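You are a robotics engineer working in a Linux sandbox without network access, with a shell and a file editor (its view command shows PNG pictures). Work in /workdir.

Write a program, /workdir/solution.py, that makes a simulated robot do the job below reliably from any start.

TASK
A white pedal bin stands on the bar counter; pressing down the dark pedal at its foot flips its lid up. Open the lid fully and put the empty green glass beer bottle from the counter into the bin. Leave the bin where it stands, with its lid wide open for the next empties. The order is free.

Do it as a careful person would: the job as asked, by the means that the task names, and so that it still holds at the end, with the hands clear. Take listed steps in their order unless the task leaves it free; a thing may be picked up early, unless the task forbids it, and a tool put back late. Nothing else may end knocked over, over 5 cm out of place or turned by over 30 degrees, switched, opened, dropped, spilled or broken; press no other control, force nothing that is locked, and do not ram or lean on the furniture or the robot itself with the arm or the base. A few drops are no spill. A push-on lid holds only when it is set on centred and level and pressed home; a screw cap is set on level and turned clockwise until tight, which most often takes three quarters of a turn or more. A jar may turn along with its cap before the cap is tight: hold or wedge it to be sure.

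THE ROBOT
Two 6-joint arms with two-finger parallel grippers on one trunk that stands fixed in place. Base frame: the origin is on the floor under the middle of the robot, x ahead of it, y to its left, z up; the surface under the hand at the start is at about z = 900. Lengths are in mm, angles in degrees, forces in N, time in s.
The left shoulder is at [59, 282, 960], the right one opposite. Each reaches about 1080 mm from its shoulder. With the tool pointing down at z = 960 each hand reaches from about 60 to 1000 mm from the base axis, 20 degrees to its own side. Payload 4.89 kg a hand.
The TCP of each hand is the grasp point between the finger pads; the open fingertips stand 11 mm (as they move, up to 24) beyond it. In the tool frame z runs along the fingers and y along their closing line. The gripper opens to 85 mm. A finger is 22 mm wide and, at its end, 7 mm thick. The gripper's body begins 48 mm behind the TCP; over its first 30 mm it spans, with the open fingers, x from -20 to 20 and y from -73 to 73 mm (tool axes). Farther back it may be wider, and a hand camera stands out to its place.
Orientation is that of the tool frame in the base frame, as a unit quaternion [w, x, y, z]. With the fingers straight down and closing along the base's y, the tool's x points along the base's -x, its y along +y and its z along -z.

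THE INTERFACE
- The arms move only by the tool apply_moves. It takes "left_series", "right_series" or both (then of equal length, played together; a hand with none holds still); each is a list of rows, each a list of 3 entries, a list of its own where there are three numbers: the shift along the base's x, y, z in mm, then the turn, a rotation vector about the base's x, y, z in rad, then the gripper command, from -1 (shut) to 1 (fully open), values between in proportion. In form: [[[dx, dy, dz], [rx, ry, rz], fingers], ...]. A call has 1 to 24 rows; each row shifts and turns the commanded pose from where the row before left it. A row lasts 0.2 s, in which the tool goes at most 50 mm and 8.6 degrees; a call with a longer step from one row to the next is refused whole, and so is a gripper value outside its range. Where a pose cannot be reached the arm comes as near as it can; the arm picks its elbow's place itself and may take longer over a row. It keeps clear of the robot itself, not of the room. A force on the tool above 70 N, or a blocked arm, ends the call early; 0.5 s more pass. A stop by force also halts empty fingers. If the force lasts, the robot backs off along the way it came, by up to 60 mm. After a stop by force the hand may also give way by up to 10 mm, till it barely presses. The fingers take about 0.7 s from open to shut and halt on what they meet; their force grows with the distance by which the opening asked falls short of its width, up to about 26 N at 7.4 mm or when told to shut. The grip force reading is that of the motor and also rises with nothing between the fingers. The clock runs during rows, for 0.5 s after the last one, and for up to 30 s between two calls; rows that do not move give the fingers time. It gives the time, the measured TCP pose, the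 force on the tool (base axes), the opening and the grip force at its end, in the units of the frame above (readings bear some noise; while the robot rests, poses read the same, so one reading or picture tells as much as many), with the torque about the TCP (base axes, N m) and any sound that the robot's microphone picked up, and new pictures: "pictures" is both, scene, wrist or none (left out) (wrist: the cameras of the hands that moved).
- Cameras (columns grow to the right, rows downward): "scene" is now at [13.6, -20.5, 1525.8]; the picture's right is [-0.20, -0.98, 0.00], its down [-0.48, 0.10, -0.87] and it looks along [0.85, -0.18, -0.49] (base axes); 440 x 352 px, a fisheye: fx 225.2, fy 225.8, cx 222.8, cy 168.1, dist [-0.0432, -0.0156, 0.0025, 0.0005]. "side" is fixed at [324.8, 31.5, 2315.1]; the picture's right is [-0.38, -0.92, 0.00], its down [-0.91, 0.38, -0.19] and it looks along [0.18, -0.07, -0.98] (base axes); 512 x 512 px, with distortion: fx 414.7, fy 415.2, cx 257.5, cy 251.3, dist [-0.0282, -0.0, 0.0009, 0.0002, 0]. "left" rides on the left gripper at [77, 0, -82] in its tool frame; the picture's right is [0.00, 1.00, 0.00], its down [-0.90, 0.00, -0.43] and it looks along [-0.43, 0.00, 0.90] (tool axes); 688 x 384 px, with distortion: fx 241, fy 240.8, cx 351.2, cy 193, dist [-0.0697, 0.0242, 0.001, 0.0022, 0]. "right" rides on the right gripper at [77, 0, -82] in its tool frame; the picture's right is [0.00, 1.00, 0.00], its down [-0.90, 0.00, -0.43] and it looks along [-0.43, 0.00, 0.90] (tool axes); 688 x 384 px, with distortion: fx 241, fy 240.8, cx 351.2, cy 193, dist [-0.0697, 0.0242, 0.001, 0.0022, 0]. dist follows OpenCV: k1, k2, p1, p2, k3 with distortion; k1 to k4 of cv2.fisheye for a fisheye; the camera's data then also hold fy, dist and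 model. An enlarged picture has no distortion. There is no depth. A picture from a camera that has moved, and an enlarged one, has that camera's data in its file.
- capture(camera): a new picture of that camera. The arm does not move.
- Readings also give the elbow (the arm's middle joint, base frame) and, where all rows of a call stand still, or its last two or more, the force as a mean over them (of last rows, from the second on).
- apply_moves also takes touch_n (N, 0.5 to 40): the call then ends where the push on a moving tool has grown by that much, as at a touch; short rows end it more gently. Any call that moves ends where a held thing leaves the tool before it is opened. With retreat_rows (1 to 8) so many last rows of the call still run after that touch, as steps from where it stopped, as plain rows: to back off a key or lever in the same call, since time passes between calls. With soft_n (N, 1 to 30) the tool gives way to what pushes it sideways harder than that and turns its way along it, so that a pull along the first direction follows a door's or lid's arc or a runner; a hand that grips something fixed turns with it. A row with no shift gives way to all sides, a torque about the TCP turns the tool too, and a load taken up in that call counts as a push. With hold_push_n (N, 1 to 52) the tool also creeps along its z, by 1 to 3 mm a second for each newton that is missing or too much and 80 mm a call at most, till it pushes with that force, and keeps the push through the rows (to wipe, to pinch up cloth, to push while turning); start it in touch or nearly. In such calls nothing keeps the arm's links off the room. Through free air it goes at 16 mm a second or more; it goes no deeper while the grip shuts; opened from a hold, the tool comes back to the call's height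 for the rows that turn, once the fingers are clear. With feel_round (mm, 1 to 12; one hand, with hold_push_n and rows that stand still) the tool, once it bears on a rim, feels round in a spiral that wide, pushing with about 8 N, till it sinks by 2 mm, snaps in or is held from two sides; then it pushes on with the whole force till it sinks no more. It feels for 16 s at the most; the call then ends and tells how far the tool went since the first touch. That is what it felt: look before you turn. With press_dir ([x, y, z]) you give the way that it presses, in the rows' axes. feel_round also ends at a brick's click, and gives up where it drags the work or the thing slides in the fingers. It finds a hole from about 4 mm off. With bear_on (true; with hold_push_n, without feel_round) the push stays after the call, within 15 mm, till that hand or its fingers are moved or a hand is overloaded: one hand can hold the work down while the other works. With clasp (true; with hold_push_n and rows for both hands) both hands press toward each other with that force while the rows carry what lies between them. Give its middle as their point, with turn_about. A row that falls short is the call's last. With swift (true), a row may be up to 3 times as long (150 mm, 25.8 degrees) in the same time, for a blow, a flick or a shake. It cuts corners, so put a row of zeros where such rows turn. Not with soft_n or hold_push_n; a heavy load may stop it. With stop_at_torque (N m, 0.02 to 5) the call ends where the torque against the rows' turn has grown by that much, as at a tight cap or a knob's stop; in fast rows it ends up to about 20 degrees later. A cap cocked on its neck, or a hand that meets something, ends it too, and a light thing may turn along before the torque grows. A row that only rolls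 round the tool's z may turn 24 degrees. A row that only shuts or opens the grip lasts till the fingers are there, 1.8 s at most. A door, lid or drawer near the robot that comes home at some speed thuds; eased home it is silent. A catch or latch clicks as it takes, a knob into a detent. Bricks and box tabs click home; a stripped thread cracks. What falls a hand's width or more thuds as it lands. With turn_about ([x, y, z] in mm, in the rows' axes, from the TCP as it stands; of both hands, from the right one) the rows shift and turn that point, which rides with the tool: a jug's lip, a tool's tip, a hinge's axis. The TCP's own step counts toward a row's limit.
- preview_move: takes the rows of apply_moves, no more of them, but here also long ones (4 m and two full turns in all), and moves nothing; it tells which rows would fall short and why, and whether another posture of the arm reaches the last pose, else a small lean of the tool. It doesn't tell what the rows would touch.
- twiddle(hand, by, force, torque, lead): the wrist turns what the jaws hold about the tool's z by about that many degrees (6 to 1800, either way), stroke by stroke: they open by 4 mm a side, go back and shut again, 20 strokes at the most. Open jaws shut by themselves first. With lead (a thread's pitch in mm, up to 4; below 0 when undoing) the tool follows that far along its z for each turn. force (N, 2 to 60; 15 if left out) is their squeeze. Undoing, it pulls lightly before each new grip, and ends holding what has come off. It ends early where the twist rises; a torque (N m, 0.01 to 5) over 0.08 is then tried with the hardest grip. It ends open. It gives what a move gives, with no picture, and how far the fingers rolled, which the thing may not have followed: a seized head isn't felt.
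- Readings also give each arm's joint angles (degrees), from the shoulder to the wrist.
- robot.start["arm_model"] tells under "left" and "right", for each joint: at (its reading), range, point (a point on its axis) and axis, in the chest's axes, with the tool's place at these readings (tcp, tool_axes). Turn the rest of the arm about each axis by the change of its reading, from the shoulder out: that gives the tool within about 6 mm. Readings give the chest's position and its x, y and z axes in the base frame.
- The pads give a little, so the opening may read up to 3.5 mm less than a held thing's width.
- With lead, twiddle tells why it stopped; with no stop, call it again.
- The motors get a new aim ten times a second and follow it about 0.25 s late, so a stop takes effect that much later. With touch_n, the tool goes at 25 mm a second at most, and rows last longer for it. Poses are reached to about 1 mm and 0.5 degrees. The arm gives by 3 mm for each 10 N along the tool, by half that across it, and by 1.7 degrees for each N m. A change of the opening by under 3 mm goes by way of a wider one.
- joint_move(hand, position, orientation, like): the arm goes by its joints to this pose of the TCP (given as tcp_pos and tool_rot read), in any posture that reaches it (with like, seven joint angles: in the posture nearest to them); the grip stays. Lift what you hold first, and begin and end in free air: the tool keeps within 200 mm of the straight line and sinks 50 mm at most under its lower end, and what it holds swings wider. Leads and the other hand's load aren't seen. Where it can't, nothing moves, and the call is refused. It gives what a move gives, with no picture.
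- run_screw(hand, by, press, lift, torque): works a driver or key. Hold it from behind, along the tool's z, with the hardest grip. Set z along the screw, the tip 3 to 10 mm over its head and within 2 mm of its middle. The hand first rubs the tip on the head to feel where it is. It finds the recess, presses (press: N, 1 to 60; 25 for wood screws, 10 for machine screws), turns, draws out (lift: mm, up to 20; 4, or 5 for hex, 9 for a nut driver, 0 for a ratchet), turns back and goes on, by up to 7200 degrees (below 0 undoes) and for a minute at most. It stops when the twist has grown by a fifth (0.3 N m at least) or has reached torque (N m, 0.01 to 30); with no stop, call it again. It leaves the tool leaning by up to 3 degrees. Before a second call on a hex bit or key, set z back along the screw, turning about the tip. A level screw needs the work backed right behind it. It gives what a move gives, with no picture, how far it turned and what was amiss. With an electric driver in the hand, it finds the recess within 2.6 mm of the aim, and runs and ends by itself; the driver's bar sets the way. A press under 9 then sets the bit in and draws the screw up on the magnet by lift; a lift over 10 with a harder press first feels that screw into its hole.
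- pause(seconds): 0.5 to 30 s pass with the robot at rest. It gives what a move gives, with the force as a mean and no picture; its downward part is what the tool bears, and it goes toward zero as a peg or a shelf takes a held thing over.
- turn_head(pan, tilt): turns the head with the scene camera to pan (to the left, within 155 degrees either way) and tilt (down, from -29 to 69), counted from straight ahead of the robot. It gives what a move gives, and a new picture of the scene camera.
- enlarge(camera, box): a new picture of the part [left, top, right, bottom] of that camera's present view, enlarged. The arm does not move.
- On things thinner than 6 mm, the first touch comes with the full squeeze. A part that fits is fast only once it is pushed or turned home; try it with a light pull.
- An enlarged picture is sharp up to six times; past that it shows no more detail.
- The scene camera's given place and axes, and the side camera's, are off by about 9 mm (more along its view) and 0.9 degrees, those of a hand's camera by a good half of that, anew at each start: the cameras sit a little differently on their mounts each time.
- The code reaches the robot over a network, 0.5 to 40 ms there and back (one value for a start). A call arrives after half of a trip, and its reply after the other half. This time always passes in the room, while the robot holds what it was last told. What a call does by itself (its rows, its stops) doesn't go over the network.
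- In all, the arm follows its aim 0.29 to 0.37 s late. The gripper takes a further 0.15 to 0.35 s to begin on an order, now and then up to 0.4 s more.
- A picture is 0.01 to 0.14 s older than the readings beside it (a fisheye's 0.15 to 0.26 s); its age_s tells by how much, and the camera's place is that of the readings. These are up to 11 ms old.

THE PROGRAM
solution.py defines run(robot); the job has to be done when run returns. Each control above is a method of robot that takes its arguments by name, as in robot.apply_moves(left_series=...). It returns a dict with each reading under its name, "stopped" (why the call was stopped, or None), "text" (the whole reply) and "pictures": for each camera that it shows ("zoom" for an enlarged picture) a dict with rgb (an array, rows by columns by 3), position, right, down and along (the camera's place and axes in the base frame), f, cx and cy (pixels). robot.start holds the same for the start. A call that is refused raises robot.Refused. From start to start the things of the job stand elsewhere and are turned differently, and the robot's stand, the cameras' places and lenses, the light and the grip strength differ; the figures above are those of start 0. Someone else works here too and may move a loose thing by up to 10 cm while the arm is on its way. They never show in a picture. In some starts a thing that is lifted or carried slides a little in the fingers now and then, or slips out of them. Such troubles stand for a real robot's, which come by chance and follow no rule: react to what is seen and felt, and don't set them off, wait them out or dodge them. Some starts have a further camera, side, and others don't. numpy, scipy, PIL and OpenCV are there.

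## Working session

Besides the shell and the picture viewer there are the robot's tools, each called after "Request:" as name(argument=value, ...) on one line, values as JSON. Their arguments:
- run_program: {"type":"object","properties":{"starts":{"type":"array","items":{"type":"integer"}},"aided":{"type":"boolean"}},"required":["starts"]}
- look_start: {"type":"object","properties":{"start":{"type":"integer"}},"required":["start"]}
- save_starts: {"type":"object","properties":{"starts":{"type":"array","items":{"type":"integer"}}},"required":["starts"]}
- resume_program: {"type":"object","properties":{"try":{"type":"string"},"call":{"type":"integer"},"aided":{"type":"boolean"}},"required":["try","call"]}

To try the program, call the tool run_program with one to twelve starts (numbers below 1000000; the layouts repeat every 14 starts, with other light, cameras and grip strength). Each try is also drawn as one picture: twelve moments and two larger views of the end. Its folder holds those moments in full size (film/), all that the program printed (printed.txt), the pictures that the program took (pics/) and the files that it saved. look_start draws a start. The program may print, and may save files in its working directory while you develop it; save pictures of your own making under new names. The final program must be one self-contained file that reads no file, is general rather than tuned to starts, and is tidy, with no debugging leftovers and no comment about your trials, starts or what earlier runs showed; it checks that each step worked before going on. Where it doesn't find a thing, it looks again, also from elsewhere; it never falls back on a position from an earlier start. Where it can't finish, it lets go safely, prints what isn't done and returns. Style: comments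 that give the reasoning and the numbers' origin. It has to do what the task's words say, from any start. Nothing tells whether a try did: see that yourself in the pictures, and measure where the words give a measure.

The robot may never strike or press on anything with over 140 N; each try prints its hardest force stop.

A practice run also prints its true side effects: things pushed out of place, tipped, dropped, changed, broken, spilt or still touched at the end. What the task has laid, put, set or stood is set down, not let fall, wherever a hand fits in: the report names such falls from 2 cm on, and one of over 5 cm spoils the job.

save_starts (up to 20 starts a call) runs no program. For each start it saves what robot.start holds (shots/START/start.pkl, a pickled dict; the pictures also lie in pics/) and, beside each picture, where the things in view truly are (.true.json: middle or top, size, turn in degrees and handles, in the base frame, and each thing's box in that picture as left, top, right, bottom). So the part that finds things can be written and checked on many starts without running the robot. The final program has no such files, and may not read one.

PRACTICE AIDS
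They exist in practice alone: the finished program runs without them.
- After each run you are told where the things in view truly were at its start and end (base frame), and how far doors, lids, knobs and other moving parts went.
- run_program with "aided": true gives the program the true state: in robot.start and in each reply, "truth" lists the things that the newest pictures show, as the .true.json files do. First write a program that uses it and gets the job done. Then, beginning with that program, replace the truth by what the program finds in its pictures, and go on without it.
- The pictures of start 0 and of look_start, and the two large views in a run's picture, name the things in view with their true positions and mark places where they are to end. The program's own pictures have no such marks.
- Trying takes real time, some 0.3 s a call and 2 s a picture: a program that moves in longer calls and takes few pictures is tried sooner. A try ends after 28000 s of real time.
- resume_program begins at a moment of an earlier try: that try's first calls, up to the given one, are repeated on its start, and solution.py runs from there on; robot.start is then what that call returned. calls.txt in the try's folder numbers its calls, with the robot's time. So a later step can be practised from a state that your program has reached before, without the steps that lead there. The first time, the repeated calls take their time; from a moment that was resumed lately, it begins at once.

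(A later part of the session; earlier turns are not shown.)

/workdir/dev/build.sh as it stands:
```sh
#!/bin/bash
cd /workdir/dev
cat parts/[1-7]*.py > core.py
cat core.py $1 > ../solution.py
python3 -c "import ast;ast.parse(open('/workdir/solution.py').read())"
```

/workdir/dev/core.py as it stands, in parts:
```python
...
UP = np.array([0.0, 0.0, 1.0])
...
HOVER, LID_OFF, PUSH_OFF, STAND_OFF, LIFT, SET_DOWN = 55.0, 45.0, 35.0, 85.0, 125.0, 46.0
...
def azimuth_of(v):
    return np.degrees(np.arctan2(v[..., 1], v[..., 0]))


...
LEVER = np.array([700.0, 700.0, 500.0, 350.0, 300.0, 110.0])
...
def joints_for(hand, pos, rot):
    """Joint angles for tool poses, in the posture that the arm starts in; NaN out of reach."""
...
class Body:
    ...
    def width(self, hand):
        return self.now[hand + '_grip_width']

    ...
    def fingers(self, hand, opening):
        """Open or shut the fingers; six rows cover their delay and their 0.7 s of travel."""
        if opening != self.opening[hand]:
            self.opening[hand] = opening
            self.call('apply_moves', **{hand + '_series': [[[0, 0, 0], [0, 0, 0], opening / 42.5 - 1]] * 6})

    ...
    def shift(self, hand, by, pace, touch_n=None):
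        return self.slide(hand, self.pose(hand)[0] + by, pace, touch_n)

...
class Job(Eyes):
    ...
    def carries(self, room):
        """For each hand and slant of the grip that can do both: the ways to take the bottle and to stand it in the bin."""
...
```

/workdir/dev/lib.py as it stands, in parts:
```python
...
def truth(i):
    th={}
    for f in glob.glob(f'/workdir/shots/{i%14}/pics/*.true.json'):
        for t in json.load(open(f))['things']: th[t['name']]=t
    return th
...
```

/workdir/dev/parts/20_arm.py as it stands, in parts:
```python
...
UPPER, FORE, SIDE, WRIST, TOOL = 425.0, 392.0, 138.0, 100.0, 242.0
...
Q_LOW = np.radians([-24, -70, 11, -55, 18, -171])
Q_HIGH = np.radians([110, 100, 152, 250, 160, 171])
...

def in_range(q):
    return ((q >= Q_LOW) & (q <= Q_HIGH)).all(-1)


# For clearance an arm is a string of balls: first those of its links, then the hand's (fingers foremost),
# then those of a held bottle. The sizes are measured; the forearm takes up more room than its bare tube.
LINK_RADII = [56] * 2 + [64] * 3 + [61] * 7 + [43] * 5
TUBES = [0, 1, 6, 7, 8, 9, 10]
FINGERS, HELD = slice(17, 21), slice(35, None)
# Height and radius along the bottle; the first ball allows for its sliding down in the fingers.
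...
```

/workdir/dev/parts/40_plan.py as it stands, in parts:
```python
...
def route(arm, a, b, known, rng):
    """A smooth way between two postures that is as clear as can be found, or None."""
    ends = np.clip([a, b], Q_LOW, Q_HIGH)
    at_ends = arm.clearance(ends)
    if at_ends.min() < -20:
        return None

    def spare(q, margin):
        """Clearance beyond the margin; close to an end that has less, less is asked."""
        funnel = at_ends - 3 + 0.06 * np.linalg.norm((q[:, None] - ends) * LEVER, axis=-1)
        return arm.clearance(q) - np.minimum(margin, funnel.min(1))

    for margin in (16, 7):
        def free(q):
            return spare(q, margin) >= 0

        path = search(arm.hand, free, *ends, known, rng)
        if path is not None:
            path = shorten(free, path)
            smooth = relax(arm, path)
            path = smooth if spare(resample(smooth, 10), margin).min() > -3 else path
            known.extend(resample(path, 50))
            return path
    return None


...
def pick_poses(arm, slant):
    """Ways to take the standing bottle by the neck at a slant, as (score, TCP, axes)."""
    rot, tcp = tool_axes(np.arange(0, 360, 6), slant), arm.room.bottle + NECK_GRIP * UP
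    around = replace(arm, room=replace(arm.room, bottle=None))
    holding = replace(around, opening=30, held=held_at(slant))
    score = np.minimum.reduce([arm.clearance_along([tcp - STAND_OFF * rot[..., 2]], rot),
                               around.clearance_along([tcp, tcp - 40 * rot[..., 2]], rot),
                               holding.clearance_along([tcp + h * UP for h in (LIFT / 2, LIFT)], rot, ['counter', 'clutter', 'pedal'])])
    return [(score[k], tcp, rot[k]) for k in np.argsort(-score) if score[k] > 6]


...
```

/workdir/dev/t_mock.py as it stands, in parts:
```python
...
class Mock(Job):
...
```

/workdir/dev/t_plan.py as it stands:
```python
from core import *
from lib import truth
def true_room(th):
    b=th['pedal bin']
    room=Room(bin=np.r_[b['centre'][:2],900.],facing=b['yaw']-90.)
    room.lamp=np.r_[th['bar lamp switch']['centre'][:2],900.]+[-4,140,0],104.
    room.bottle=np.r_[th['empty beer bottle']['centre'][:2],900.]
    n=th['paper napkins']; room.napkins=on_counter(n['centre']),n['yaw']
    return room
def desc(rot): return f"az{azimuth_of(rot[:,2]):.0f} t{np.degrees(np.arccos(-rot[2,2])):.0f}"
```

```bash
cd /workdir/dev/parts; cat 70_job*; cat ../t_mock.py; cat ../b8.py; ls ../../runs | tail -20
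```

```text
# ---------------------------------------------------------------- the job

class Job(Eyes):
    def __init__(self, robot):
        super().__init__(robot)
        self.binned = False              # the bottle has been seen in the bin
        self.taken_at = None             # the pose in which the hand gripped the bottle
        self.presses = self.regrips = self.returns = 0

    # ------------------------------------------------------------ the bin

    def push_bin(self, shift):
        """Slide the bin a little way with the fingertips."""
        plans = [(*pose, hand) for hand in HANDS for pose in push_poses(self.arm(hand, opening=0), shift, self.rng)[:2]]
        way = unit(shift)
        for _, tcp, rot, hand in sorted(plans, key=lambda plan: -plan[0]):
            goal = joints_for(hand, tcp - PUSH_OFF * way, rot)
            if self.plan(self.arm(hand, opening=0), self.joints(hand), goal) is not None:
                break
        else:
            raise Stuck('neither hand can reach the side of the bin')
        self.fingers(hand, 0)
        self.go(hand, tcp - PUSH_OFF * way, rot)
        self.check_places()
        if not self.slide(hand, tcp + 20 * way, 2, touch_n=2):
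            raise Stuck('the bin is not where it was seen')
        # It slides with about 10 N, under which the arm gives by 2 mm; twice that force means it is blocked.
        start = self.pose(hand)[0]
        self.shift(hand, shift + 2 * way, 2, touch_n=18)
        moved = (self.pose(hand)[0] - start) * [1, 1, 0]
        self.room.bin, self.room.shifted = self.room.bin + moved, self.room.shifted + moved
        if self.binned:
            self.room.bottle = self.room.bottle + moved
        self.slide(hand, tcp - PUSH_OFF * way, 8)
        self.retire(hand)
        self.fingers(hand, 85)

    def shift_for_lid(self):
        """Where the lamp's shade hangs in the way of the lid: the least shift of the bin that frees it."""
        # Lid and shade are known to about 2 mm; each time that the lid did not come up, more room is asked.
        margin = 2 + 4 * self.presses
        if self.room.to_lamp(self.room.lid_edge(*SWING)).min() < margin:
            return shift_near(self.room, np.zeros(3), SWING, margin + 4)
        return None

    def shift_for_hand(self):
        """Where the bin stands too far off for a hand to get down into it: the small shift that helps most."""
        def room_after(shift):
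            return max((plan[0] for plan in self.carries(replace(self.room, bin=self.room.bin + shift))), default=0)

        now = room_after(0)
        if now > 9:
            return None
        wishes = MOST_SHIFT * heading(np.arange(90, 271, 30)) - self.room.shifted
        shifts = [shift_near(self.room, wish, self.room.lid, 5) for wish in wishes]
        after, shift = max(((room_after(shift), shift) for shift in shifts), key=lambda gain: gain[0])
        return shift if after > now + 2 else None

    def shift_home(self):
        """The shift that puts the bin back, as far as the lamp leaves room for its open lid."""
        off = np.array(self.room.shifted)
        if self.returns < 3 and np.linalg.norm(off) > 6:
            shift = shift_near(self.room, -off, [LID_OPEN], 5)
            if np.linalg.norm(off) - np.linalg.norm(off + shift) > 4:
                return shift
        return None

    # ------------------------------------------------------------ the lid

    def plan_opening(self):
        """Which hand presses the pedal and how, so that the other one can reach the lid meanwhile."""
        raised, plans = replace(self.room, lid=(LID_BY_PEDAL,)), []
        for hand in HANDS:
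            for score, tcp, rot in pedal_poses(self.arm(hand, opening=0), self.rng)[:3]:
                pressing = arm_balls(hand, joints_for(hand, tcp - PEDAL_TRAVEL * UP, rot), hand_balls(0))
                pusher = self.arm(OTHER[hand], room=raised, opening=0, other=pressing)
                plans += [(score + 2 * min(score, lid_score), pusher, hand, tcp, rot, spot, lid_rot)
                          for lid_score, spot, lid_rot in lid_poses(pusher, LID_BY_PEDAL, self.rng)[:2]]
        for _, pusher, hand, tcp, rot, spot, lid_rot in sorted(plans, key=lambda plan: -plan[0])[:5]:
            ready = raised.on_lid(LID_BY_PEDAL, *spot, -LID_OFF) - FINGERTIP * lid_rot[:, 2]
            if self.plan(pusher, self.joints(pusher.hand), joints_for(pusher.hand, ready, lid_rot)) is not None:
                return hand, tcp, rot
        raise Stuck('the hands cannot reach the pedal and the lid together')

    def press_pedal(self, hand, tcp):
        """Feel for the pedal and push it down to its stop."""
        if self.slide(hand, tcp + 10 * UP, 8, touch_n=3) or not self.slide(hand, tcp - 14 * UP, 2, touch_n=3):
            raise Stuck('the pedal is not where it was seen')
        self.room.lid, self.room.pedal_top = ANY_LID[:3], PEDAL_TOP - PEDAL_TRAVEL
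        self.presses += 1
        self.shift(hand, -(PEDAL_TRAVEL - 4) * UP, 2, touch_n=30)
        # Near the end of its travel the pedal takes 7 N; twice that means it is on its stop.
        for _ in range(8):
            if self.lift_on(hand) > 14:
                break
            self.shift(hand, -2 * UP, 1)

    def ease_lid_over(self, hand):
        """Follow the lid's arc with a fingertip, from where the pedal leaves it to its stop."""
        def tip_at(angle, above):
            return self.room.on_lid(angle, *spot, above) - FINGERTIP * rot[:, 2]

        arm, start = self.arm(hand), self.room.lid[0]
        for _, spot, rot in lid_poses(arm, start, self.rng):
            if self.plan(arm, self.joints(hand), joints_for(hand, tip_at(start, -LID_OFF), rot)) is not None:
                break
        else:
            raise Stuck('the free hand cannot reach the lid')
        self.go(hand, tip_at(start, -LID_OFF), rot)
        arc = np.vstack([tip_at(start, -LID_OFF), tip_at(np.linspace(start, LID_OPEN + 9, 12), -6)])
        # The lid yields to about 1 N until it is on its stop.
        self.trace(hand, arc, [rot] * len(arc), 3, touch_n=3)
        reached = LID_OPEN + 9 - np.degrees(np.linalg.norm(self.pose(hand)[0] - arc[-1]) / spot[0])
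        back = np.vstack([tip_at(np.linspace(min(reached, LID_OPEN), start, 6), -12), arc[0]])
        self.trace(hand, back, [rot] * len(back), 12)
        self.room.lid = (start, LID_OPEN)

    def open_lid(self):
        """The pedal lifts the lid to 68 degrees, from where it would fall shut again; so, while one
        hand keeps the pedal down, the other tips the lid on over its dead point to its stop."""
        presser, tcp, rot = self.plan_opening()
        pusher = OTHER[presser]
        self.fingers(presser, 0)
        self.go(presser, tcp + HOVER * UP, rot)
        self.check_places()
        self.press_pedal(presser, tcp)
        self.room.lid = (self.see_raised_lid(pusher),)
        # A pedal that lands on something flat lifts the lid less, but still far enough for a finger.
        if self.room.lid[0] < 40:
            raise Stuck('the pedal did not lift the lid')
        self.fingers(pusher, 0)
        self.ease_lid_over(pusher)
        self.retire(pusher)
        self.slide(presser, tcp + HOVER * UP, 5)
        self.room.lid, self.room.pedal_top = (0, LID_OPEN), PEDAL_TOP
        self.retire(presser)
        for hand in HANDS:
            self.fingers(hand, 85)

    # ------------------------------------------------------------ the bottle

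    def carries(self, room):
        """For each hand and slant of the grip that can do both: the ways to take the bottle and to stand it in the bin."""
        plans = []
        for hand in HANDS:
            for slant in SLANTS:
                picks = pick_poses(self.arm(hand, room=room, opening=85), slant)
                carrying = self.arm(hand, room=replace(room, bottle=None), opening=30, held=held_at(slant))
                places = picks and place_poses(carrying, self.joints(hand), self.rng)
                if places:
                    plans.append((min(picks[0][0], places[0][0]) - 0.05 * abs(slant), carrying, picks, places))
        return sorted(plans, key=lambda plan: -plan[0])

    def plan_pick(self):
        """Which hand takes the bottle and how, so that it can also stand it in the bin."""
        for _, carrying, picks, places in self.carries(self.room):
            hand, (_, goal, goal_rot) = carrying.hand, places[0]
            goal = joints_for(hand, goal + SET_DOWN * UP, goal_rot)
            # Of the roomy ways to take it, that one is best which has the least turning to do.
            roomy = [(tcp, rot) for score, tcp, rot in picks if score >= min(picks[0][0], 35)]
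            tcp, rot = min(roomy, key=lambda pose: np.abs((joints_for(hand, *pose) - goal) * LEVER).sum())
            if self.plan(carrying, joints_for(hand, tcp + LIFT * UP, rot), goal) is not None:
                return hand, rot
        raise Stuck('neither hand can bring the bottle into the bin')

    def confirm_bottle(self, hand, least):
        """The place of the bottle as the hand sees it from close by, provided that it is still there."""
        views = [self.view(hand)]
        base, score = find_bottle(views, self.room, self.room.bottle, 9, 3)
        if score < least or np.linalg.norm(base - self.room.bottle) > MOVED:
            self.room.bottle = find_bottle(views, self.room, self.room.bottle, 110, 4)[0]
            raise Stuck('the bottle is not where it was seen')
        return base

    def take_bottle(self, hand, rot):
        """Grip the bottle by the neck and lift it; tells whether it has kept its place in the fingers."""
        self.go(hand, self.room.bottle + NECK_GRIP * UP - STAND_OFF * rot[:, 2], rot)
        self.room.bottle = self.confirm_bottle(hand, SEEN_ONCE)
        if self.slide(hand, self.room.bottle + NECK_GRIP * UP, 8, touch_n=3):
            raise Stuck('the hand met something on its way to the bottle')
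        # Between the fingers, part of it is out of the picture.
        self.confirm_bottle(hand, SEEN_ONCE / 2)
        self.fingers(hand, 0)
        gripped = self.width(hand)
        if not 24 < gripped < 33:       # the neck is 28 across
            self.fingers(hand, 85)
            raise Stuck('the fingers did not shut on the neck')
        self.taken_at = tcp, rot = self.pose(hand)
        self.held[hand] = -NECK_GRIP * rot[2], rot[2]
        try:
            self.shift(hand, LIFT * UP, 8)
        finally:
            # Whether it is still held or has slipped out, the way to get clear is now up.
            self.trail[hand] = [(tcp + LIFT * UP, rot)]
        self.room.bottle = None
        # The neck tapers, so the fingers close by about 1 mm for each 7 that it slides down.
        return self.width(hand) > gripped - 0.9

    def set_down(self, hand, tcp, opening):
        """Lower the bottle until its weight is off the hand, and let go. `tcp` is where that is if it has not slid."""
        hanging = self.lift_on(hand)
        self.slide(hand, tcp - 10 * UP, 2, touch_n=2.5)
        # After a touch the hand gives way, and the bottle, which weighs 2.1 N, may hang again.
        while self.lift_on(hand) < hanging + 1.3:
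            if self.pose(hand)[0][2] < tcp[2] - 9:
                raise Stuck('nothing bears the bottle where it was to stand')
            self.shift(hand, -UP, 1)
        self.room.bottle = tcp + self.pose(hand)[1] @ self.held[hand][0]
        self.held[hand] = None
        self.fingers(hand, opening)

    def stand_again(self, hand):
        """Put the bottle back where it was taken."""
        tcp, rot = self.taken_at
        self.go(hand, tcp + LIFT * UP, rot)
        self.slide(hand, tcp + SET_DOWN * UP, 8, touch_n=2.5)
        self.set_down(hand, tcp, 85)
        self.shift(hand, -STAND_OFF * rot[:, 2], 8, touch_n=4)

    def carry_in(self, hand, choice):
        """Bring the held bottle down onto the bin's floor, in the best way or in the next best, and let go."""
        base, score = find_bin([self.view(OTHER[hand])], self.room.bin, 110)
        if score > SEEN_ONCE and np.linalg.norm(base - self.room.bin) > MOVED:
            self.room.bin = base
        places = place_poses(self.arm(hand), self.joints(hand), self.rng)
        if not places:
            raise Stuck('the hand does not fit into the bin')
        _, tcp, rot = places[choice % len(places)]
        self.go(hand, tcp + SET_DOWN * UP, rot)
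        self.set_down(hand, tcp, RELEASE)
        if self.slide(hand, tcp + SET_DOWN * UP, 5, touch_n=4):
            raise Stuck('the hand met something on its way out of the bin')

    def bin_bottle(self):
        """Take the bottle and stand it on the floor of the bin."""
        hand, rot = self.plan_pick()
        # A bottle that has slid while it was lifted has little hold left: it is put down and gripped anew.
        while not self.take_bottle(hand, rot) and self.regrips < 3:
            self.regrips += 1
            self.stand_again(hand)
        try:
            self.carry_in(hand, 0)
        except Stuck as trouble:
            if self.held[hand] is None:
                raise
            # A second try from here leaves the bottle less time to slide than carrying it back would.
            print(f'Setback: {trouble}.')
            self.back_off(hand)
            self.carry_in(hand, 1)
        self.binned = self.locate_binned_bottle([self.view(hand)])
        self.retire(hand)
        self.fingers(hand, 85)

    # ------------------------------------------------------------ the whole

    def lid_is_open(self):
        """The pictures tell the lid's angle to 2 or 3 degrees."""
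        return min(self.room.lid) > LID_OPEN - 5

    def find_the_bottle(self, views):
        """Where it was last put into the bin, it is looked for there first."""
        def in_bin():
            return self.lid_is_open() and self.locate_binned_bottle(self.look_at(self.room.bin + 228 * UP, -UP, 280))

        was_put = self.room.bottle is not None and self.room.bottle[2] > BIN_FLOOR - 10
        if was_put and in_bin():
            self.binned = True
        elif not self.locate_bottle(views):
            self.binned = not was_put and in_bin()
            if not self.binned:
                raise Stuck('the bottle is not in sight')

    def next_step(self, scatter):
        """Look, and do the next thing that is left to do; tells whether there was nothing."""
        views = self.survey(scatter)
        if not self.binned:
            self.find_the_bottle(views)
        if not self.lid_is_open():
            shift, step = self.shift_for_lid(), self.open_lid
        elif not self.binned:
            shift, step = self.shift_for_hand(), self.bin_bottle
        else:
            shift, step = self.shift_home(), None
            self.returns += 1
        if shift is not None:
            self.push_bin(shift)
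        elif step is not None:
            step()
        return shift is None and step is None

    def recover(self):
        """Bring both hands, empty and open, back to their waiting places."""
        if self.room.pedal_top < PEDAL_TOP:
            self.room.lid, self.room.pedal_top = ANY_LID, PEDAL_TOP
        for hand in (self.moved_last, OTHER[self.moved_last]):
            self.back_off(hand)
            if self.held[hand] is not None:
                self.stand_again(hand)
            self.retire(hand)
            self.fingers(hand, 85)

    def let_go(self):
        """As a last resort, lower a bottle that is still held onto whatever is under it."""
        for hand in HANDS:
            if self.held[hand] is not None:
                self.shift(hand, -(self.pose(hand)[0][2] - COUNTER - NECK_GRIP + 10) * UP, 4, touch_n=2.5)
                self.held[hand] = None
                self.fingers(hand, RELEASE)
                self.shift(hand, SET_DOWN * UP, 5, touch_n=4)

    def work(self):
        """Go from step to step; after a setback, get clear and look again from slightly different places."""
        for hand in HANDS:
            self.shift(hand, 150 * UP, 30)      # the hands start lower than the lid and the lamp
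        setbacks, clear = 0, True
        for _ in range(24):
            try:
                if not clear:
                    self.recover()
                clear = True
                if setbacks > 7 or self.next_step(min(15 * setbacks, 45)):
                    return
            except Stuck as trouble:
                print(f'Setback: {trouble}.')
                setbacks, clear = setbacks + 1, False

    def left_undone(self):
        return [what for what, done in (('the lid is not fully open', self.lid_is_open()),
                                        ('the bottle is not in the bin', self.binned),
                                        ('the hands are not clear', not any(self.trail.values()))) if not done]


def run(robot):
    job = Job(robot)
    try:
        job.work()
        job.let_go()
    except Stuck as trouble:
        print(f'Setback: {trouble}.')
    undone = job.left_undone()
    print('Not done: ' + '; '.join(undone) + '.' if undone else 'The bottle is in the bin, and the lid is open.')
    if np.linalg.norm(job.room.shifted) > 6:
        print(f'The bin stays {np.linalg.norm(job.room.shifted):.0f} mm from where it stood, to leave its lid room.')
import core, sys, time
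from core import *
from t_plan import true_room, truth, desc
np.set_printoptions(suppress=True, precision=0)
class Mock(Job):
    def __init__(s, room, seed=0):
        class R: start={}
        super().__init__(R); s.room=room; s.rng=np.random.default_rng(seed)
        s.p={h:(np.array(LOOKOUTS[h][-1][0],float),tool_axes(*LOOKOUTS[h][-1][1])) for h in HANDS}; s.log=[]
    def pose(s,h): return s.p[h]
    def joints(s,h): return joints_for(h,*s.p[h])
    def width(s,h): return 27 if s.held[h] is not None else s.opening[h]
    def fingers(s,h,o): s.opening[h]=o
    def trace(s,h,pos,rot,pace,touch_n=None): s.p[h]=(np.array(pos[-1]),rot[-1]); return False
def myroute(arm,a,b,known,rng,_r=route):
    t=time.time(); p=_r(arm,a,b,known,rng)
    if p is None: print('    route FAIL',arm.hand,round(time.time()-t,1))
    else:
        d=resample(p,8); c=arm.clearance(d[8:-4]).min() if len(d)>14 else 99
        if c<16 or time.time()-t>5 or arm.held is not None: print(f'    route {arm.hand} len {len(d)*8} clear {c:.0f} strain {arm.strain(d).max():.2f} {time.time()-t:.1f}s')
    return p
core.route=myroute
def play(room,seed=0):
    j=Mock(room,seed); t=time.time()
    try:
        def push(sh): print('  shift',sh[:2],[round(p[0][0]) if p else 0 for p in (push_poses(j.arm(h,opening=0),sh,j.rng) for h in HANDS)]); room.bin=room.bin+sh; room.shifted=room.shifted+sh
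        sh=j.shift_for_lid()
        if sh is not None: push(sh)
        presser,tcp,rot=j.plan_opening(); print('  open',presser,desc(rot),'clear',j.arm(presser,opening=0).clearance_along([tcp],rot[None],['pedal']))
        room.lid=(94,)
        for _ in range(2):
            sh=j.shift_for_hand()
            if sh is None: break
            push(sh)
        h,rot=j.plan_pick(); neck=room.bottle+NECK_GRIP*UP
        j.go(h,neck-STAND_OFF*rot[:,2],rot); j.p[h]=(neck+LIFT*UP,rot); j.held[h]=(-NECK_GRIP*rot[2],rot[2]); room.bottle=None
        sc,tcp,rot=place_poses(j.arm(h),j.joints(h),j.rng)[0]; print('  place',h,round(sc),desc(rot),tcp-room.bin)
        j.go(h,tcp+SET_DOWN*UP,rot); room.bottle=tcp+rot@j.held[h][0]; j.held[h]=None; j.fingers(h,RELEASE); j.retire(h)
        sh=j.shift_home()
        if sh is not None: push(sh)
        print('  left',room.shifted[:2])
    except Stuck as e: print('  STUCK',e)
    print(f'  {time.time()-t:.0f}s',flush=True)
if __name__=='__main__':
  for i in map(int,sys.argv[1:]):
    print('layout',i); play(true_room(truth(i)),i//14)
from t_mock import *
for L in map(int,sys.argv[1:]):
    room=true_room(truth(L)); room.lid=(94,); j=Mock(room); print('L',L)
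    for sc,carrying,picks,places in j.carries(room):
        h=carrying.hand
        print(round(sc,1),h,'slant',round(np.degrees(np.arctan2(-carrying.held[1][0],-carrying.held[1][2]))),'pick',round(picks[0][0]),desc(picks[0][2]),np.degrees(joints_for(h,picks[0][1]+LIFT*UP,picks[0][2])),'place',round(places[0][0]),desc(places[0][2]),np.degrees(joints_for(h,*places[0][1:])))
023_start23
023_start24
023_start25
023_start26
024_start27
024_start28
025_start29
025_start31
025_start33
025_start39
026_start29
027_start29
028_start29
029_start31
030_start30
030_start32
030_start36
030_start43
031_start43
032_start43
```

```bash
cd /workdir/runs; for d in 02[3-5]* 030*; do echo "== $d"; grep -a -A1 "take_bottle" $d/printed.txt | grep -a -o "w[0-9.]*@[0-9]*\|-> .*" | tr '\n' ' ' | cut -c1-260; echo; done; cat ../dev/t_plan.py | head -50
```

```text
== 023_start15

== 023_start18

== 023_start20

== 023_start21

== 023_start23

== 023_start24

== 023_start25

== 023_start26

== 024_start27

== 024_start28

== 025_start29

== 025_start31

== 025_start33

== 025_start39

== 030_start30
w23.7@1227 -> False 23.7  w23.7@1149 w23.7@1148 w23.7@1148 w23.7@1148 w23.7@1148 w26.7@1228 -> True 26.7  w26.7@1148 w26.7@1120 w26.7@1103 w26.7@1103 w26.7@1103 w26.7@1103 w28.7@1228 -> True 28.7  

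== 030_start32
w27.0@1227 -> True 27.0  

== 030_start36
w24.8@1227 -> False 24.8  w24.8@1148 w24.8@1131 w24.8@1131 w24.8@1131 w24.8@1131 w26.6@1226 -> True 26.6  

== 030_start43
w27.2@1226 -> False 27.2  w27.2@1147 w27.2@1118 w27.2@1102 w27.2@1102 w27.2@1102 w27.2@1102 

from core import *
from lib import truth
def true_room(th):
    b=th['pedal bin']
    room=Room(bin=np.r_[b['centre'][:2],900.],facing=b['yaw']-90.)
    room.lamp=np.r_[th['bar lamp switch']['centre'][:2],900.]+[-4,140,0],104.
    room.bottle=np.r_[th['empty beer bottle']['centre'][:2],900.]
    n=th['paper napkins']; room.napkins=on_counter(n['centre']),n['yaw']
    return room
def desc(rot): return f"az{azimuth_of(rot[:,2]):.0f} t{np.degrees(np.arccos(-rot[2,2])):.0f}"
```

```bash
cd /workdir/runs; cat 030_start30/printed.txt | cut -c1-400; echo; cat 030_start43/printed.txt | cut -c1-400 | head -50; ls 030_start43
```

```text
open_lid t 35.3
press_pedal right [ 583. -103.  973.] t 59.6
  heard click 68.9
  -> None 0.0 [  1.   0. -33.]
ease_lid_over left t 91.7
take_bottle left t 173.6
w23.7@1227   -> False 23.7 
stand_again left t 216.6
w23.7@1149 set_down left [ 430. -413. 1103.] 85 t 220.6
w23.7@1149 w23.7@1148 w23.7@1148 w23.7@1148 w23.7@1148 take_bottle left t 234.7
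w26.7@1228   -> True 26.7 
carry_in left 0 t 247.8
Setback: there is no clear way for the left hand.
w26.7@1227 carry_in left 1 t 249.9
Setback: there is no clear way for the left hand.
recover t 249.9
stand_again left t 249.9
w26.7@1148 set_down left [ 433. -417. 1102.] 85 t 254.6
w26.7@1148 w26.7@1120 w26.7@1103 w26.7@1103 w26.7@1103 w26.7@1103 take_bottle right t 314.9
w28.7@1228   -> True 28.7 
carry_in right 0 t 353.5
w28.7@1263 w27.1@1443 w27.0@1226 w27.0@1172 set_down right [ 734. -100. 1126.] 48.0 t 372.8
w27.0@1172 w27.0@1144 w27.0@1129 w27.0@1129 w27.0@1129 w27.0@1129 The bottle is in the bin, and the lid is open.
cpu 86

push_bin [16.  8.  0.] t 36.6
open_lid t 115.3
press_pedal left [813.  11. 971.] t 136.0
  heard click 145.5
  -> None 0.0 [  1.  -1. -31.]
ease_lid_over right t 188.9
push_bin [-4. 32.  0.] t 272.6
take_bottle left t 370.6
w27.2@1226   -> False 27.2 
stand_again left t 410.2
w27.2@1147 set_down left [ 304.  -31. 1101.] 85 t 414.3
w27.2@1147 w27.2@1118 w27.2@1102 w27.2@1102 w27.2@1102 w27.2@1102 take_bottle left t 434.2
  heard thud 446.0
w0.1@1222 Setback: the bottle has slipped out of the fingers.
recover t 446.0
look_at [ 564.  348. 1020.] [ 1. -1. -1.] 400 t 489.1
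look_at [ 563.  348. 1020.] [ 1.  1. -1.] 400 t 506.8
look_at [ 320. -100. 1020.] [-1.  1. -1.] 400 t 517.7
look_at [ 550. -400. 1020.] [-1. -1. -1.] 400 t 529.8
look_at [ 400.  250. 1020.] [ 1. -1. -1.] 400 t 547.2
look_at [ 780. -330. 1020.] [ 1.  1. -1.] 400 t 571.1
look_at [ 814. -129. 1128.] [-0. -0. -1.] 280 t 586.1
Setback: the bottle is not in sight.
recover t 603.4
look_at [ 563.  347. 1020.] [ 1. -1. -1.] 400 t 638.6
look_at [ 563.  347. 1020.] [ 1.  1. -1.] 400 t 655.7
look_at [ 320. -100. 1020.] [-1.  1. -1.] 400 t 664.9
look_at [ 550. -400. 1020.] [-1. -1. -1.] 400 t 677.3
look_at [ 400.  250. 1020.] [ 1. -1. -1.] 400 t 692.0
look_at [ 780. -330. 1020.] [ 1.  1. -1.] 400 t 715.2
look_at [ 813. -129. 1128.] [-0. -0. -1.] 280 t 728.8
Setback: the bottle is not in sight.
recover t 756.0
look_at [ 156. -441. 1020.] [ 1. -1. -1.] 400 t 789.5
look_at [ 621.  306. 1020.] [ 1.  1. -1.] 400 t 807.1
look_at [ 320. -100. 1020.] [-1.  1. -1.] 400 t 820.6
look_at [ 550. -400. 1020.] [-1. -1. -1.] 400 t 830.7
look_at [ 400.  250. 1020.] [ 1. -1. -1.] 400 t 844.6
look_at [ 780. -330. 1020.] [ 1.  1. -1.] 400 t 867.1
look_at [ 813. -129. 1128.] [-0. -0. -1.] 280 t 881.2
Setback: the bottle is not in sight.
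recover t 898.4
look_at [ 562.  344. 1020.] [ 1. -1. -1.] 400 t 939.3
look_at [ 563.  344. 1020.] [ 1.  1. -1.] 400 t 957.1
look_at [ 320. -100. 1020.] [-1.  1. -1.] 400 t 967.3
look_at [ 550. -400. 1020.] [-1. -1. -1.] 400 t 977.5
look_at [ 400.  250. 1020.] [ 1. -1. -1.] 400 t 1001.7
look_at [ 780. -330. 1020.] [ 1.  1. -1.] 400 t 1021.1
look_at [ 813. -128. 1128.] [-0. -0. -1.] 280 t 1034.6
Setback: the bottle is not in sight.
calls.txt
film
film.png
finds.txt
log.pkl
pics
printed.txt
solution.py
```

```bash
cd /workdir/dev; python3 - <<'E'
import re
p='parts/20_arm.py'; s=open(p).read()
s=s.replace('''def in_range(q):
    return ((q >= Q_LOW) & (q <= Q_HIGH)).all(-1)
''','''def in_range(q):
    return ((q >= Q_LOW) & (q <= Q_HIGH)).all(-1)


def into_range(q):
    """The nearest posture in range. Shoulder and wrist make up for bending a stretched elbow, so the hand stays put."""
    bend = max(Q_LOW[2] - q[2], 0) * np.array([0, -FORE, UPPER + FORE, UPPER, 0, 0]) / (UPPER + FORE)
    return np.clip(q + bend, Q_LOW, Q_HIGH)
''')
open(p,'w').write(s)
p='parts/40_plan.py'; s=open(p).read()
s=s.replace("ends = np.clip([a, b], Q_LOW, Q_HIGH)","ends = np.array([into_range(a), into_range(b)])")
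s=s.replace("for h in (LIFT / 2, LIFT)], rot, ['counter', 'clutter', 'pedal'])])","for h in (LIFT / 2, LIFT + 10)], rot, ['counter', 'clutter', 'pedal'])])")
open(p,'w').write(s)
E
./build.sh dbg.py; (python3 b8.py 0 2 3 4 5 6 > o1.txt &  python3 b8.py 7 8 9 10 11 12 13 > o2.txt; wait); cat o1.txt o2.txt | sed 's/\[[^]]*\]//g' | awk '/^L/{printf "\n%s: ",$0; next}{printf "%s%s s%s p%s/%s | ", substr($2,1,1), "", $4, $6, $10}'
```

```text
L 0: l s-35 p51/20 | r s-25 p50/18 | r s-35 p51/18 | l s-25 p50/15 | l s30 p50/14 | r s30 p50/14 | r s-12 p49/12 | r s15 p49/9 | 
L 2: r s-25 p50/10 | r s-12 p36/8 | r s-35 p51/7 | 
L 3: l s0 p49/25 | r s0 p49/25 | r s15 p49/25 | l s-12 p44/25 | l s15 p42/25 | r s-12 p49/25 | r s-25 p50/25 | l s-25 p41/25 | r s30 p50/25 | l s30 p42/25 | l s-35 p43/25 | r s-35 p51/25 | 
L 4: l s-25 p37/25 | l s30 p50/23 | l s-35 p51/22 | l s-12 p22/14 | r s-25 p41/11 | r s-12 p30/8 | r s-35 p44/8 | 
L 5: l s-35 p51/21 | l s-25 p50/19 | l s30 p50/18 | r s-25 p50/16 | r s30 p50/16 | r s-12 p49/14 | r s15 p49/12 | r s-35 p51/11 | r s0 p49/5 | l s-12 p49/5 | 
L 6: l s-12 p49/25 | l s15 p49/25 | l s-25 p50/25 | l s-35 p51/25 | l s30 p50/25 | l s0 p49/21 | r s-25 p50/12 | r s-12 p49/10 | r s-35 p51/10 | r s15 p49/5 | r s30 p50/6 | 
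L 7: r s-12 p49/25 | r s15 p49/25 | r s-25 p50/25 | r s-35 p51/25 | l s-35 p26/25 | r s30 p50/25 | l s30 p15/25 | r s0 p12/25 | l s-25 p9/25 | 
L 8: l s-25 p44/25 | l s30 p50/21 | l s-35 p51/21 | r s-12 p38/13 | r s0 p36/8 | r s15 p49/7 | r s-25 p46/7 | 
L 9: l s-12 p49/25 | l s-25 p50/25 | l s30 p50/25 | l s-35 p51/25 | l s15 p49/24 | r s-25 p50/17 | r s-35 p51/17 | l s0 p49/14 | r s30 p50/12 | r s-12 p49/11 | r s15 p49/5 | 
L 10: l s-25 p29/25 | l s30 p50/22 | l s-35 p45/21 | r s-25 p50/15 | r s-35 p51/16 | r s30 p50/11 | r s-12 p49/10 | 
L 11: r s-35 p22/12 | r s-25 p17/9 | 
L 12: l s-12 p49/25 | l s-25 p50/25 | l s-35 p51/25 | l s30 p50/25 | l s15 p49/24 | r s-25 p50/14 | r s-35 p51/14 | l s0 p49/11 | r s-12 p49/11 | r s30 p50/10 | r s15 p49/5 | 
L 13: l s-35 p51/25 | l s30 p31/25 | r s-12 p49/9 | r s-35 p51/9 | r s-25 p50/8 | 
```

```bash
cd /workdir/dev; cat > b10.py <<'E'
from t_mock import *
for L in map(int,sys.argv[1:]):
    room=true_room(truth(L)); room.lid=(94,); j=Mock(room); print('L',L)
    if L==1: room.bin=room.bin+[12,40,0]
    for sc,carrying,picks,places in j.carries(room)[:2]:
        h=carrying.hand; goal=joints_for(h,places[0][1]+SET_DOWN*UP,places[0][2])
        print(h,round(sc),'place',desc(places[0][2]))
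        print('  ',' '.join(f"{a:.0f}:{s:.0f}/{c:.0f}" for a,s,c in sorted((azimuth_of(r[:,2]),s,np.abs((joints_for(h,t,r)-goal)*LEVER).sum()) for s,t,r in picks)[::2]))
E
python3 b10.py 0 1 3 5 2
```

```text
L 0
left 19 place az-107 t35
   -180:51/1632 -168:51/1618 -156:51/1652 -144:40/1727 -132:13/1820 72:18/2194 84:43/2097 96:51/2003 108:51/1918 120:51/1842 132:51/1778 144:51/1725 156:51/1684 168:51/1653
right 17 place az128 t25
   -180:50/1651 -168:50/1637 -156:50/1640 -144:50/1660 -132:50/1700 -120:50/1759 -108:50/1837 -96:50/1933 -84:38/2045 -72:20/2172 126:9/2036 138:27/1904 150:45/1776 162:50/1703 174:50/1665
L 1
left 11 place az-47 t35
   -180:51/1788 -168:51/1826 -156:51/1863 -144:51/1896 -132:51/1920 -120:34/1931 12:7/2788 48:15/2456 60:35/2364 72:49/2265 84:38/2165 96:47/2068 108:44/1980 120:51/1904 132:51/1840 144:51/1789 156:51/1752 168:51/1754
L 3
left 25 place az-180 t0
   -180:25/1423 -180:31/1331 -180:32/1342 -180:34/1296 -180:36/1285 -180:39/1273 -180:40/1400 -180:43/1388 0:31/985 0:32/997 -0:34/1146 0:34/1008 -0:34/1169 -0:36/1181 0:36/1020 -0:37/1192 0:39/1031 -0:40/1204 0:42/1089 0:43/1043 -0:46/1227 0:47/1054 -0:49/1239 180:9/1120 180:14/1108 180:20/1097 180:33/1074
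right 25 place az-180 t0
   -180:17/859 -180:25/813 -180:31/1006 -180:33/824 -180:36/971 -180:40/836 0:31/660 0:32/649 0:34/637 -0:34/845 -0:34/821 -0:35/810 0:36/626 -0:37/798 0:39/617 -0:39/787 0:42/628 -0:43/902 0:45/764 -0:46/937 -0:49/925 180:8/778 180:13/790 180:19/801 180:26/663 180:41/640
L 5
left 19 place az-113 t35
   -108:25/1526 -96:51/1719 -84:51/1899 -72:51/2062 -60:30/2203 -30:25/2705 -18:51/2682 -6:51/2617 6:51/2509 18:51/2358 30:30/2169 42:11/1952
left 18 place az-108 t25
   -114:11/1459 -102:39/1608 -90:50/1752 -78:50/1884 -66:44/2001 -54:18/2100 -24:39/2521 -12:50/2479 -0:50/2406 12:50/2305 24:50/2177 36:35/2028 48:23/1863
L 2
right 9 place az116 t25
   -180:30/1721 -168:35/1746 -156:39/1789 -144:44/1851 -132:47/1931 -120:50/2028 -108:50/2140 -96:38/2264 -84:17/2395 150:15/1737 162:22/1718 174:27/1716
right 8 place az140 t12
   -180:25/1942 -168:28/1967 -156:31/2002 -144:33/2046 -132:35/2100 -120:36/2161 -108:36/2229 -96:27/2301 -84:16/2377 144:15/1925 156:19/1922 168:22/1927
```

```bash
cd /workdir/dev; cat exp9.py; echo; cat exp8.py; sed -n 128,150p ../runs/030_start43/calls.txt | cut -c1-200; cat ../runs/031_start43/printed.txt ../runs/032_start43/printed.txt | cut -c1-600
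```

```text
def run(robot):
    s = robot.start
    print(s['left_grip_width'], s['left_finger_force'], s['left_force'], s['left_ft_torque'])
    for k in range(9):
        r = robot.apply_moves(left_series=[[[0, 0, 8], [0, 0, 0], -1]] * 2, pictures='wrist')
        print(r['time_s'], r['left_tcp_pos'][2], r['left_grip_width'], r['left_finger_force'], r['left_force'], r['stopped'], [(t['centre'], t.get('tilt')) for t in r.get('truth', []) if 'bottle' in t['name']])


def probe_q(shade, share, lateral, height):
    # forearm passing `lateral` inward of the shade, at `share` of its length, with its axis `height` over the top
    from scipy.optimize import least_squares
    def full(x): return np.r_[x, x[1]+x[2]+np.radians(10), np.radians(35), 0]
    def res(x):
        tcp, rot, elbow, wrist, inward, link = links('right', full(x))
        return elbow + share*(wrist-elbow) + (7-lateral)*inward - shade - (423+height)*UP
    r = least_squares(res, np.radians([15, 45, 25]))
    return full(r.x), np.abs(r.fun).max()

def run(robot):
    np.set_printoptions(suppress=True, precision=1)
    job = Job(robot)
    for hand in HANDS: job.shift(hand, 150*UP, 30)
    job.locate_bottle(job.survey(0))
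    shade = job.room.lamp[0]; print('shade', job.room.lamp)
    h = 'right'; job.fingers(h, 0)
    for share, lateral in [(.85,0),(.85,30),(.85,50),(.85,65),(.85,78),(.85,90),(.97,65),(.97,85),(.85,-50),(.8,0),(.8,65)]:
        qs = np.array([probe_q(shade, share, lateral, z)[0] for z in np.arange(76, -30, -2.)])
        if not in_range(qs[0]): print('range', share, lateral, np.degrees(qs[0])); continue
        pos, rot = links(h, qs)[:2]
        try:
            job.trace(h, pos[:1], rot[:1], 30)
        except Stuck as e: print(e); break
        for k in range(5, len(qs)):
            if not in_range(qs[k]): print('limit', k); break
            here, axes = job.pose(h)
            rows = [[(pos[k]-here).tolist(), Rotation.from_matrix(rot[k]@axes.T).as_rotvec().tolist(), -1]]
            r = job.call('apply_moves', right_series=rows)
            lean = [x for x in r if 'leant' in x]
            if lean or r['stopped'] or np.linalg.norm(job.pose(h)[0]-pos[k]) > 4: break
        tcp, _, elbow, wrist, inward, link = links(h, job.joints(h))
        d = unit(wrist-elbow); n = np.cross(d, inward); n *= np.sign(n[2]); rel = shade + 423*UP - elbow - 7*inward
        print(share, lateral, 'top at', np.array([rel@d, rel@inward, rel@n]), 'slope', round(np.degrees(np.arcsin(d[2]))), lean, r['stopped'], job.now['right_joint angles'])
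        job.trace(h, pos[:1], rot[:1], 20)
128 398.6 s capture
129 403.0 s apply_moves
130 403.0 s capture
131 405.9 s apply_moves
132 410.2 s apply_moves
133 414.3 s apply_moves
134 415.8 s pause
135 419.9 s apply_moves
136 422.9 s apply_moves
137 424.4 s pause
138 425.9 s apply_moves
139 427.4 s pause
140 429.9 s apply_moves
141 434.2 s apply_moves
142 434.2 s capture
143 438.7 s apply_moves
144 438.7 s capture
145 441.7 s apply_moves
146 446.0 s apply_moves
147 447.5 s apply_moves
148 451.0 s apply_moves
149 453.8 s apply_moves
150 457.5 s apply_moves
time_s: 446.0
left_tcp_pos: [302.3, -36.2, 1222.3]
left_tool_rot: [-0.294, 0.196, 0.934, 0.061]
left_force: [0.7, 0.3, 0.0]
left_ft_torque: [0.03, 0.03, 0.0]
left_grip_width: 0.0
left_finger_force: 23.5
left_joint angles: [41.9, 22.3, 0.0, 49.5, 38.2, 79.6, 15.1]
left_elbow: [173.4, 306.8, 1352.1]
right_tcp_pos: [325.2, -295.8, 1479.6]
right_tool_rot: [0.08, -0.698, 0.707, 0.078]
right_force: [-0.3, -0.9, 0.3]
right_ft_torque: [0.04, 0.02, 0.06]
right_grip_width: 85.0
right_finger_force: 0.2
right_joint angles: [-14.3, -7.7, 0.0, 37.7, 26.9, 77.5, -104.0]
right_elbow: [4.8, -396.5, 1382.4]
left joints allow a turn about the tool's z of: [190.0, -160.0]
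chest position: [-0.0, -0.2, 959.9]
chest axes: [[1.0, 0.0, 0.0], [0.0, 1.0, 0.0], [0.0, 0.0, 1.0]]
head pan, tilt: [6.4, 23.7]
heard: thud
stopped in row 18 (left hand): the held thing left the tool; the commanded pose is now the measured one
None [([214.0, 93.0, 92.0], {'yaw': 151.0, 'tilt': 74, 'foot_top_z': [26.0, 157.0]})]
None [([223.0, 91.0, 90.0], {'yaw': 160.0, 'tilt': 69, 'foot_top_z': [14.0, 167.0]})]
None [([240.0, 123.0, 29.0], {'yaw': -150.0, 'tilt': 90, 'foot_top_z': [-12.0, 71.0]})]
None [([240.0, 123.0, 29.0], {'yaw': -150.0, 'tilt': 90, 'foot_top_z': [-12.0, 71.0]})]
None [([240.0, 123.0, 29.0], {'yaw': -150.0, 'tilt': 90, 'foot_top_z': [-12.0, 71.0]})]
None [([240.0, 123.0, 29.0], {'yaw': -150.0, 'tilt': 90, 'foot_top_z': [-12.0, 71.0]})]
None [([240.0, 123.0, 29.0], {'yaw': -150.0, 'tilt': 90, 'foot_top_z': [-12.0, 71.0]})]
None [([240.0, 123.0, 29.0], {'yaw': -150.0, 'tilt': 90, 'foot_top_z': [-12.0, 71.0]})]
27.2 28.6 [0.8, 0.2, 0.4] [0.03, -0.02, -0.02]
442.8 1116.5 27.2 28.8 [0.0, -0.5, -2.0] None [([304.0, -39.0, 1030.0], 1)]
443.9 1132.5 27.2 28.6 [-0.1, -0.2, -1.8] None [([303.0, -39.0, 1046.0], 0)]
445.0 1148.3 27.2 28.6 [-0.2, 0.6, -2.2] None [([303.0, -39.0, 1062.0], 1)]
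446.2 1164.6 27.2 28.8 [0.7, 0.0, -1.3] None [([304.0, -38.0, 1078.0], 1)]
447.3 1180.7 27.2 29.1 [-0.2, -0.7, -2.1] None [([303.0, -38.0, 1094.0], 1)]
448.4 1197.1 2.5 1.5 [-0.1, 1.1, 0.4] None [([284.0, -53.0, 1017.0], 10)]
449.3 1200.1 0.1 22.7 [-0.1, 0.2, -0.9] stopped in row 2 (left hand): the held thing left the tool; the commanded pose is now the measured one [([295.0, -41.0, 1015.0], 2)]
450.4 1215.1 0.1 24.0 [-0.8, 0.1, -0.5] None [([298.0, -38.0, 1014.0], 0)]
451.5 1231.5 0.1 23.2 [-0.1, 0.2, 0.5] None [([298.0, -38.0, 1014.0], 0)]
```

```bash
cd /workdir/dev; cat > exp10.py <<'E'
OPENING = 20
def run(robot):
    job = Job(robot); h = 'left'
    job.fingers(h, OPENING)
    print(job.now['time_s'], job.width(h), job.now['left_finger_force'])
    job.shift(h, LIFT * UP, 8) if False else None
    g = OPENING / 42.5 - 1
    steps = np.r_[0.3, 0.7, np.ones(14), 0.7, 0.3]
    r = robot.apply_moves(left_series=[[[0, 0, 125 * s / steps.sum()], [0, 0, 0], g] for s in steps], pictures='both')
    for k in range(3):
        print(r['time_s'], r['left_tcp_pos'][2], r['left_grip_width'], r['left_finger_force'], r['left_force'], r['stopped'], r.get('heard'), [(t['centre'], t.get('tilt')) for t in r.get('truth', []) if 'bottle' in t['name']])
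        r = robot.apply_moves(left_series=[[[0, 0, 0], [0, 0, 0], g]] * 2, pictures='both')
E
./build.sh exp10.py
```

```text
(no output)
```

Request:
resume_program(try="030_start43", call=144, aided=true)

```text
start 43: the program ran to its end; ended at 449 s after 5 calls; force stops 0; side effects: none; picture: runs/033_start43/film.png
truly, at the start (base frame, mm): pedal bin lid middle [802.0, -163.0, 1263.0], turned to -0.0 degrees (shut 0.0, open 94.0); empty beer bottle middle [305.0, -31.0, 1014.0], turned -60.0 degrees; pedal bin middle [802.0, -164.0, 1072.0], turned -178.0 degrees; paper cup middle [560.0, 352.0, 933.0], turned -90.0 degrees; olive money case lid middle [616.0, 471.0, 979.0], turned to -0.0 degrees (shut 0.0, open 95.0); yellow token tin lid middle [455.0, 479.0, 969.0], turned to -0.0 degrees (shut 0.0, open 95.0); cream bowl middle [657.0, 276.0, 928.0], turned -90.0 degrees; order pad middle [430.0, 227.0, 904.0], turned -110.0 degrees; marker pen middle [567.0, 166.0, 909.0], turned 5.0 degrees; paper napkins middle [676.0, 100.0, 966.0], turned -70.0 degrees; yellow token tin middle [456.0, 479.0, 930.0], turned -86.0 degrees; olive money case middle [617.0, 471.0, 935.0], turned -86.0 degrees; bar lamp switch middle [690.0, -421.0, 919.0], turned to 10.0 degrees (shut -10.0, open 10.0); sticky notes middle [522.0, 64.0, 905.0], turned -80.0 degrees; napkin holder middle [676.0, 100.0, 947.0], turned -70.0 degrees; cash box lid middle [421.0, 637.0, 1005.0], turned to -0.0 degrees (shut 0.0, open 100.0)
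truly, at the end (base frame, mm): pedal bin lid middle [816.0, -274.0, 1374.0], turned to 94.0 degrees (shut 0.0, open 94.0); empty beer bottle middle [300.0, -33.0, 1014.0], turned -43.0 degrees; pedal bin middle [813.0, -126.0, 1072.0], turned -179.0 degrees; sticky notes middle [522.0, 64.0, 905.0], turned -80.0 degrees; order pad middle [430.0, 227.0, 904.0], turned -110.0 degrees
truly, parts that move: pedal bin lid turns from 0 (shut) to 94 (open) degrees: -0 at the start, -0 to 94 on the way, 94 at the end; olive money case lid turns from 0 (shut) to 95 (open) degrees: -0 at the start, -0 to -0 on the way, -0 at the end; yellow token tin lid turns from 0 (shut) to 95 (open) degrees: -0 at the start, -0 to -0 on the way, -0 at the end; bar lamp switch turns from -10 (shut) to 10 (open) degrees: 10 at the start, 10 to 10 on the way, 10 at the end; cash box lid turns from 0 (shut) to 100 (open) degrees: -0 at the start, -0 to -0 on the way, -0 at the end; pedal turns from 0 (shut) to 6 (open) degrees: -0 at the start, -0 to 6.5 on the way, -0 at the end
441.6 26.9 22.6
445.9 1222.4 22.8 0.0 [-0.4, 0.4, 0.2] stopped in row 18 (left hand): the held thing left the tool; the commanded pose is now the measured one None [([300.0, -33.0, 1014.0], 0)]
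447.0 1222.5 19.9 0.2 [-0.6, 0.3, -0.4] None None [([300.0, -33.0, 1014.0], 0)]
448.1 1222.5 19.9 0.0 [0.0, 0.7, 0.0] None None [([300.0, -33.0, 1014.0], 0)]
```

```bash
cd /workdir/dev; sed -i 's/np.ones(14)/np.ones(9)/' exp10.py; ./build.sh exp10.py
```

```text
(no output)
```

Request:
resume_program(try="030_start43", call=144, aided=true)

```text
start 43: the program ran to its end; ended at 448 s after 5 calls; force stops 0; side effects: none; picture: runs/034_start43/film.png
truly, at the start (base frame, mm): pedal bin lid middle [802.0, -163.0, 1263.0], turned to -0.0 degrees (shut 0.0, open 94.0); empty beer bottle middle [305.0, -31.0, 1014.0], turned -60.0 degrees; pedal bin middle [802.0, -164.0, 1072.0], turned -178.0 degrees; paper cup middle [560.0, 352.0, 933.0], turned -90.0 degrees; olive money case lid middle [616.0, 471.0, 979.0], turned to -0.0 degrees (shut 0.0, open 95.0); yellow token tin lid middle [455.0, 479.0, 969.0], turned to -0.0 degrees (shut 0.0, open 95.0); cream bowl middle [657.0, 276.0, 928.0], turned -90.0 degrees; order pad middle [430.0, 227.0, 904.0], turned -110.0 degrees; marker pen middle [567.0, 166.0, 909.0], turned 5.0 degrees; paper napkins middle [676.0, 100.0, 966.0], turned -70.0 degrees; yellow token tin middle [456.0, 479.0, 930.0], turned -86.0 degrees; olive money case middle [617.0, 471.0, 935.0], turned -86.0 degrees; bar lamp switch middle [690.0, -421.0, 919.0], turned to 10.0 degrees (shut -10.0, open 10.0); sticky notes middle [522.0, 64.0, 905.0], turned -80.0 degrees; napkin holder middle [676.0, 100.0, 947.0], turned -70.0 degrees; cash box lid middle [421.0, 637.0, 1005.0], turned to -0.0 degrees (shut 0.0, open 100.0)
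truly, at the end (base frame, mm): pedal bin lid middle [816.0, -274.0, 1374.0], turned to 94.0 degrees (shut 0.0, open 94.0); empty beer bottle middle [296.0, -42.0, 1014.0], turned -45.0 degrees; pedal bin middle [813.0, -126.0, 1072.0], turned -179.0 degrees; sticky notes middle [522.0, 64.0, 905.0], turned -80.0 degrees; order pad middle [430.0, 227.0, 904.0], turned -110.0 degrees; marker pen middle [567.0, 166.0, 909.0], turned 5.0 degrees
truly, parts that move: pedal bin lid turns from 0 (shut) to 94 (open) degrees: -0 at the start, -0 to 94 on the way, 94 at the end; olive money case lid turns from 0 (shut) to 95 (open) degrees: -0 at the start, -0 to -0 on the way, -0 at the end; yellow token tin lid turns from 0 (shut) to 95 (open) degrees: -0 at the start, -0 to -0 on the way, -0 at the end; bar lamp switch turns from -10 (shut) to 10 (open) degrees: 10 at the start, 10 to 10 on the way, 10 at the end; cash box lid turns from 0 (shut) to 100 (open) degrees: -0 at the start, -0 to -0 on the way, -0 at the end
441.6 27.3 22.7
444.4 1197.2 22.7 0.1 [0.1, -0.3, -0.1] stopped in row 12 (left hand): the held thing left the tool; the commanded pose is now the measured one None [([296.0, -42.0, 1014.0], 0)]
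445.5 1197.4 20.1 0.1 [0.2, -1.3, -0.2] None None [([296.0, -42.0, 1014.0], 0)]
446.6 1197.4 20.1 0.1 [0.8, -0.9, 0.6] None None [([296.0, -42.0, 1014.0], 0)]
```

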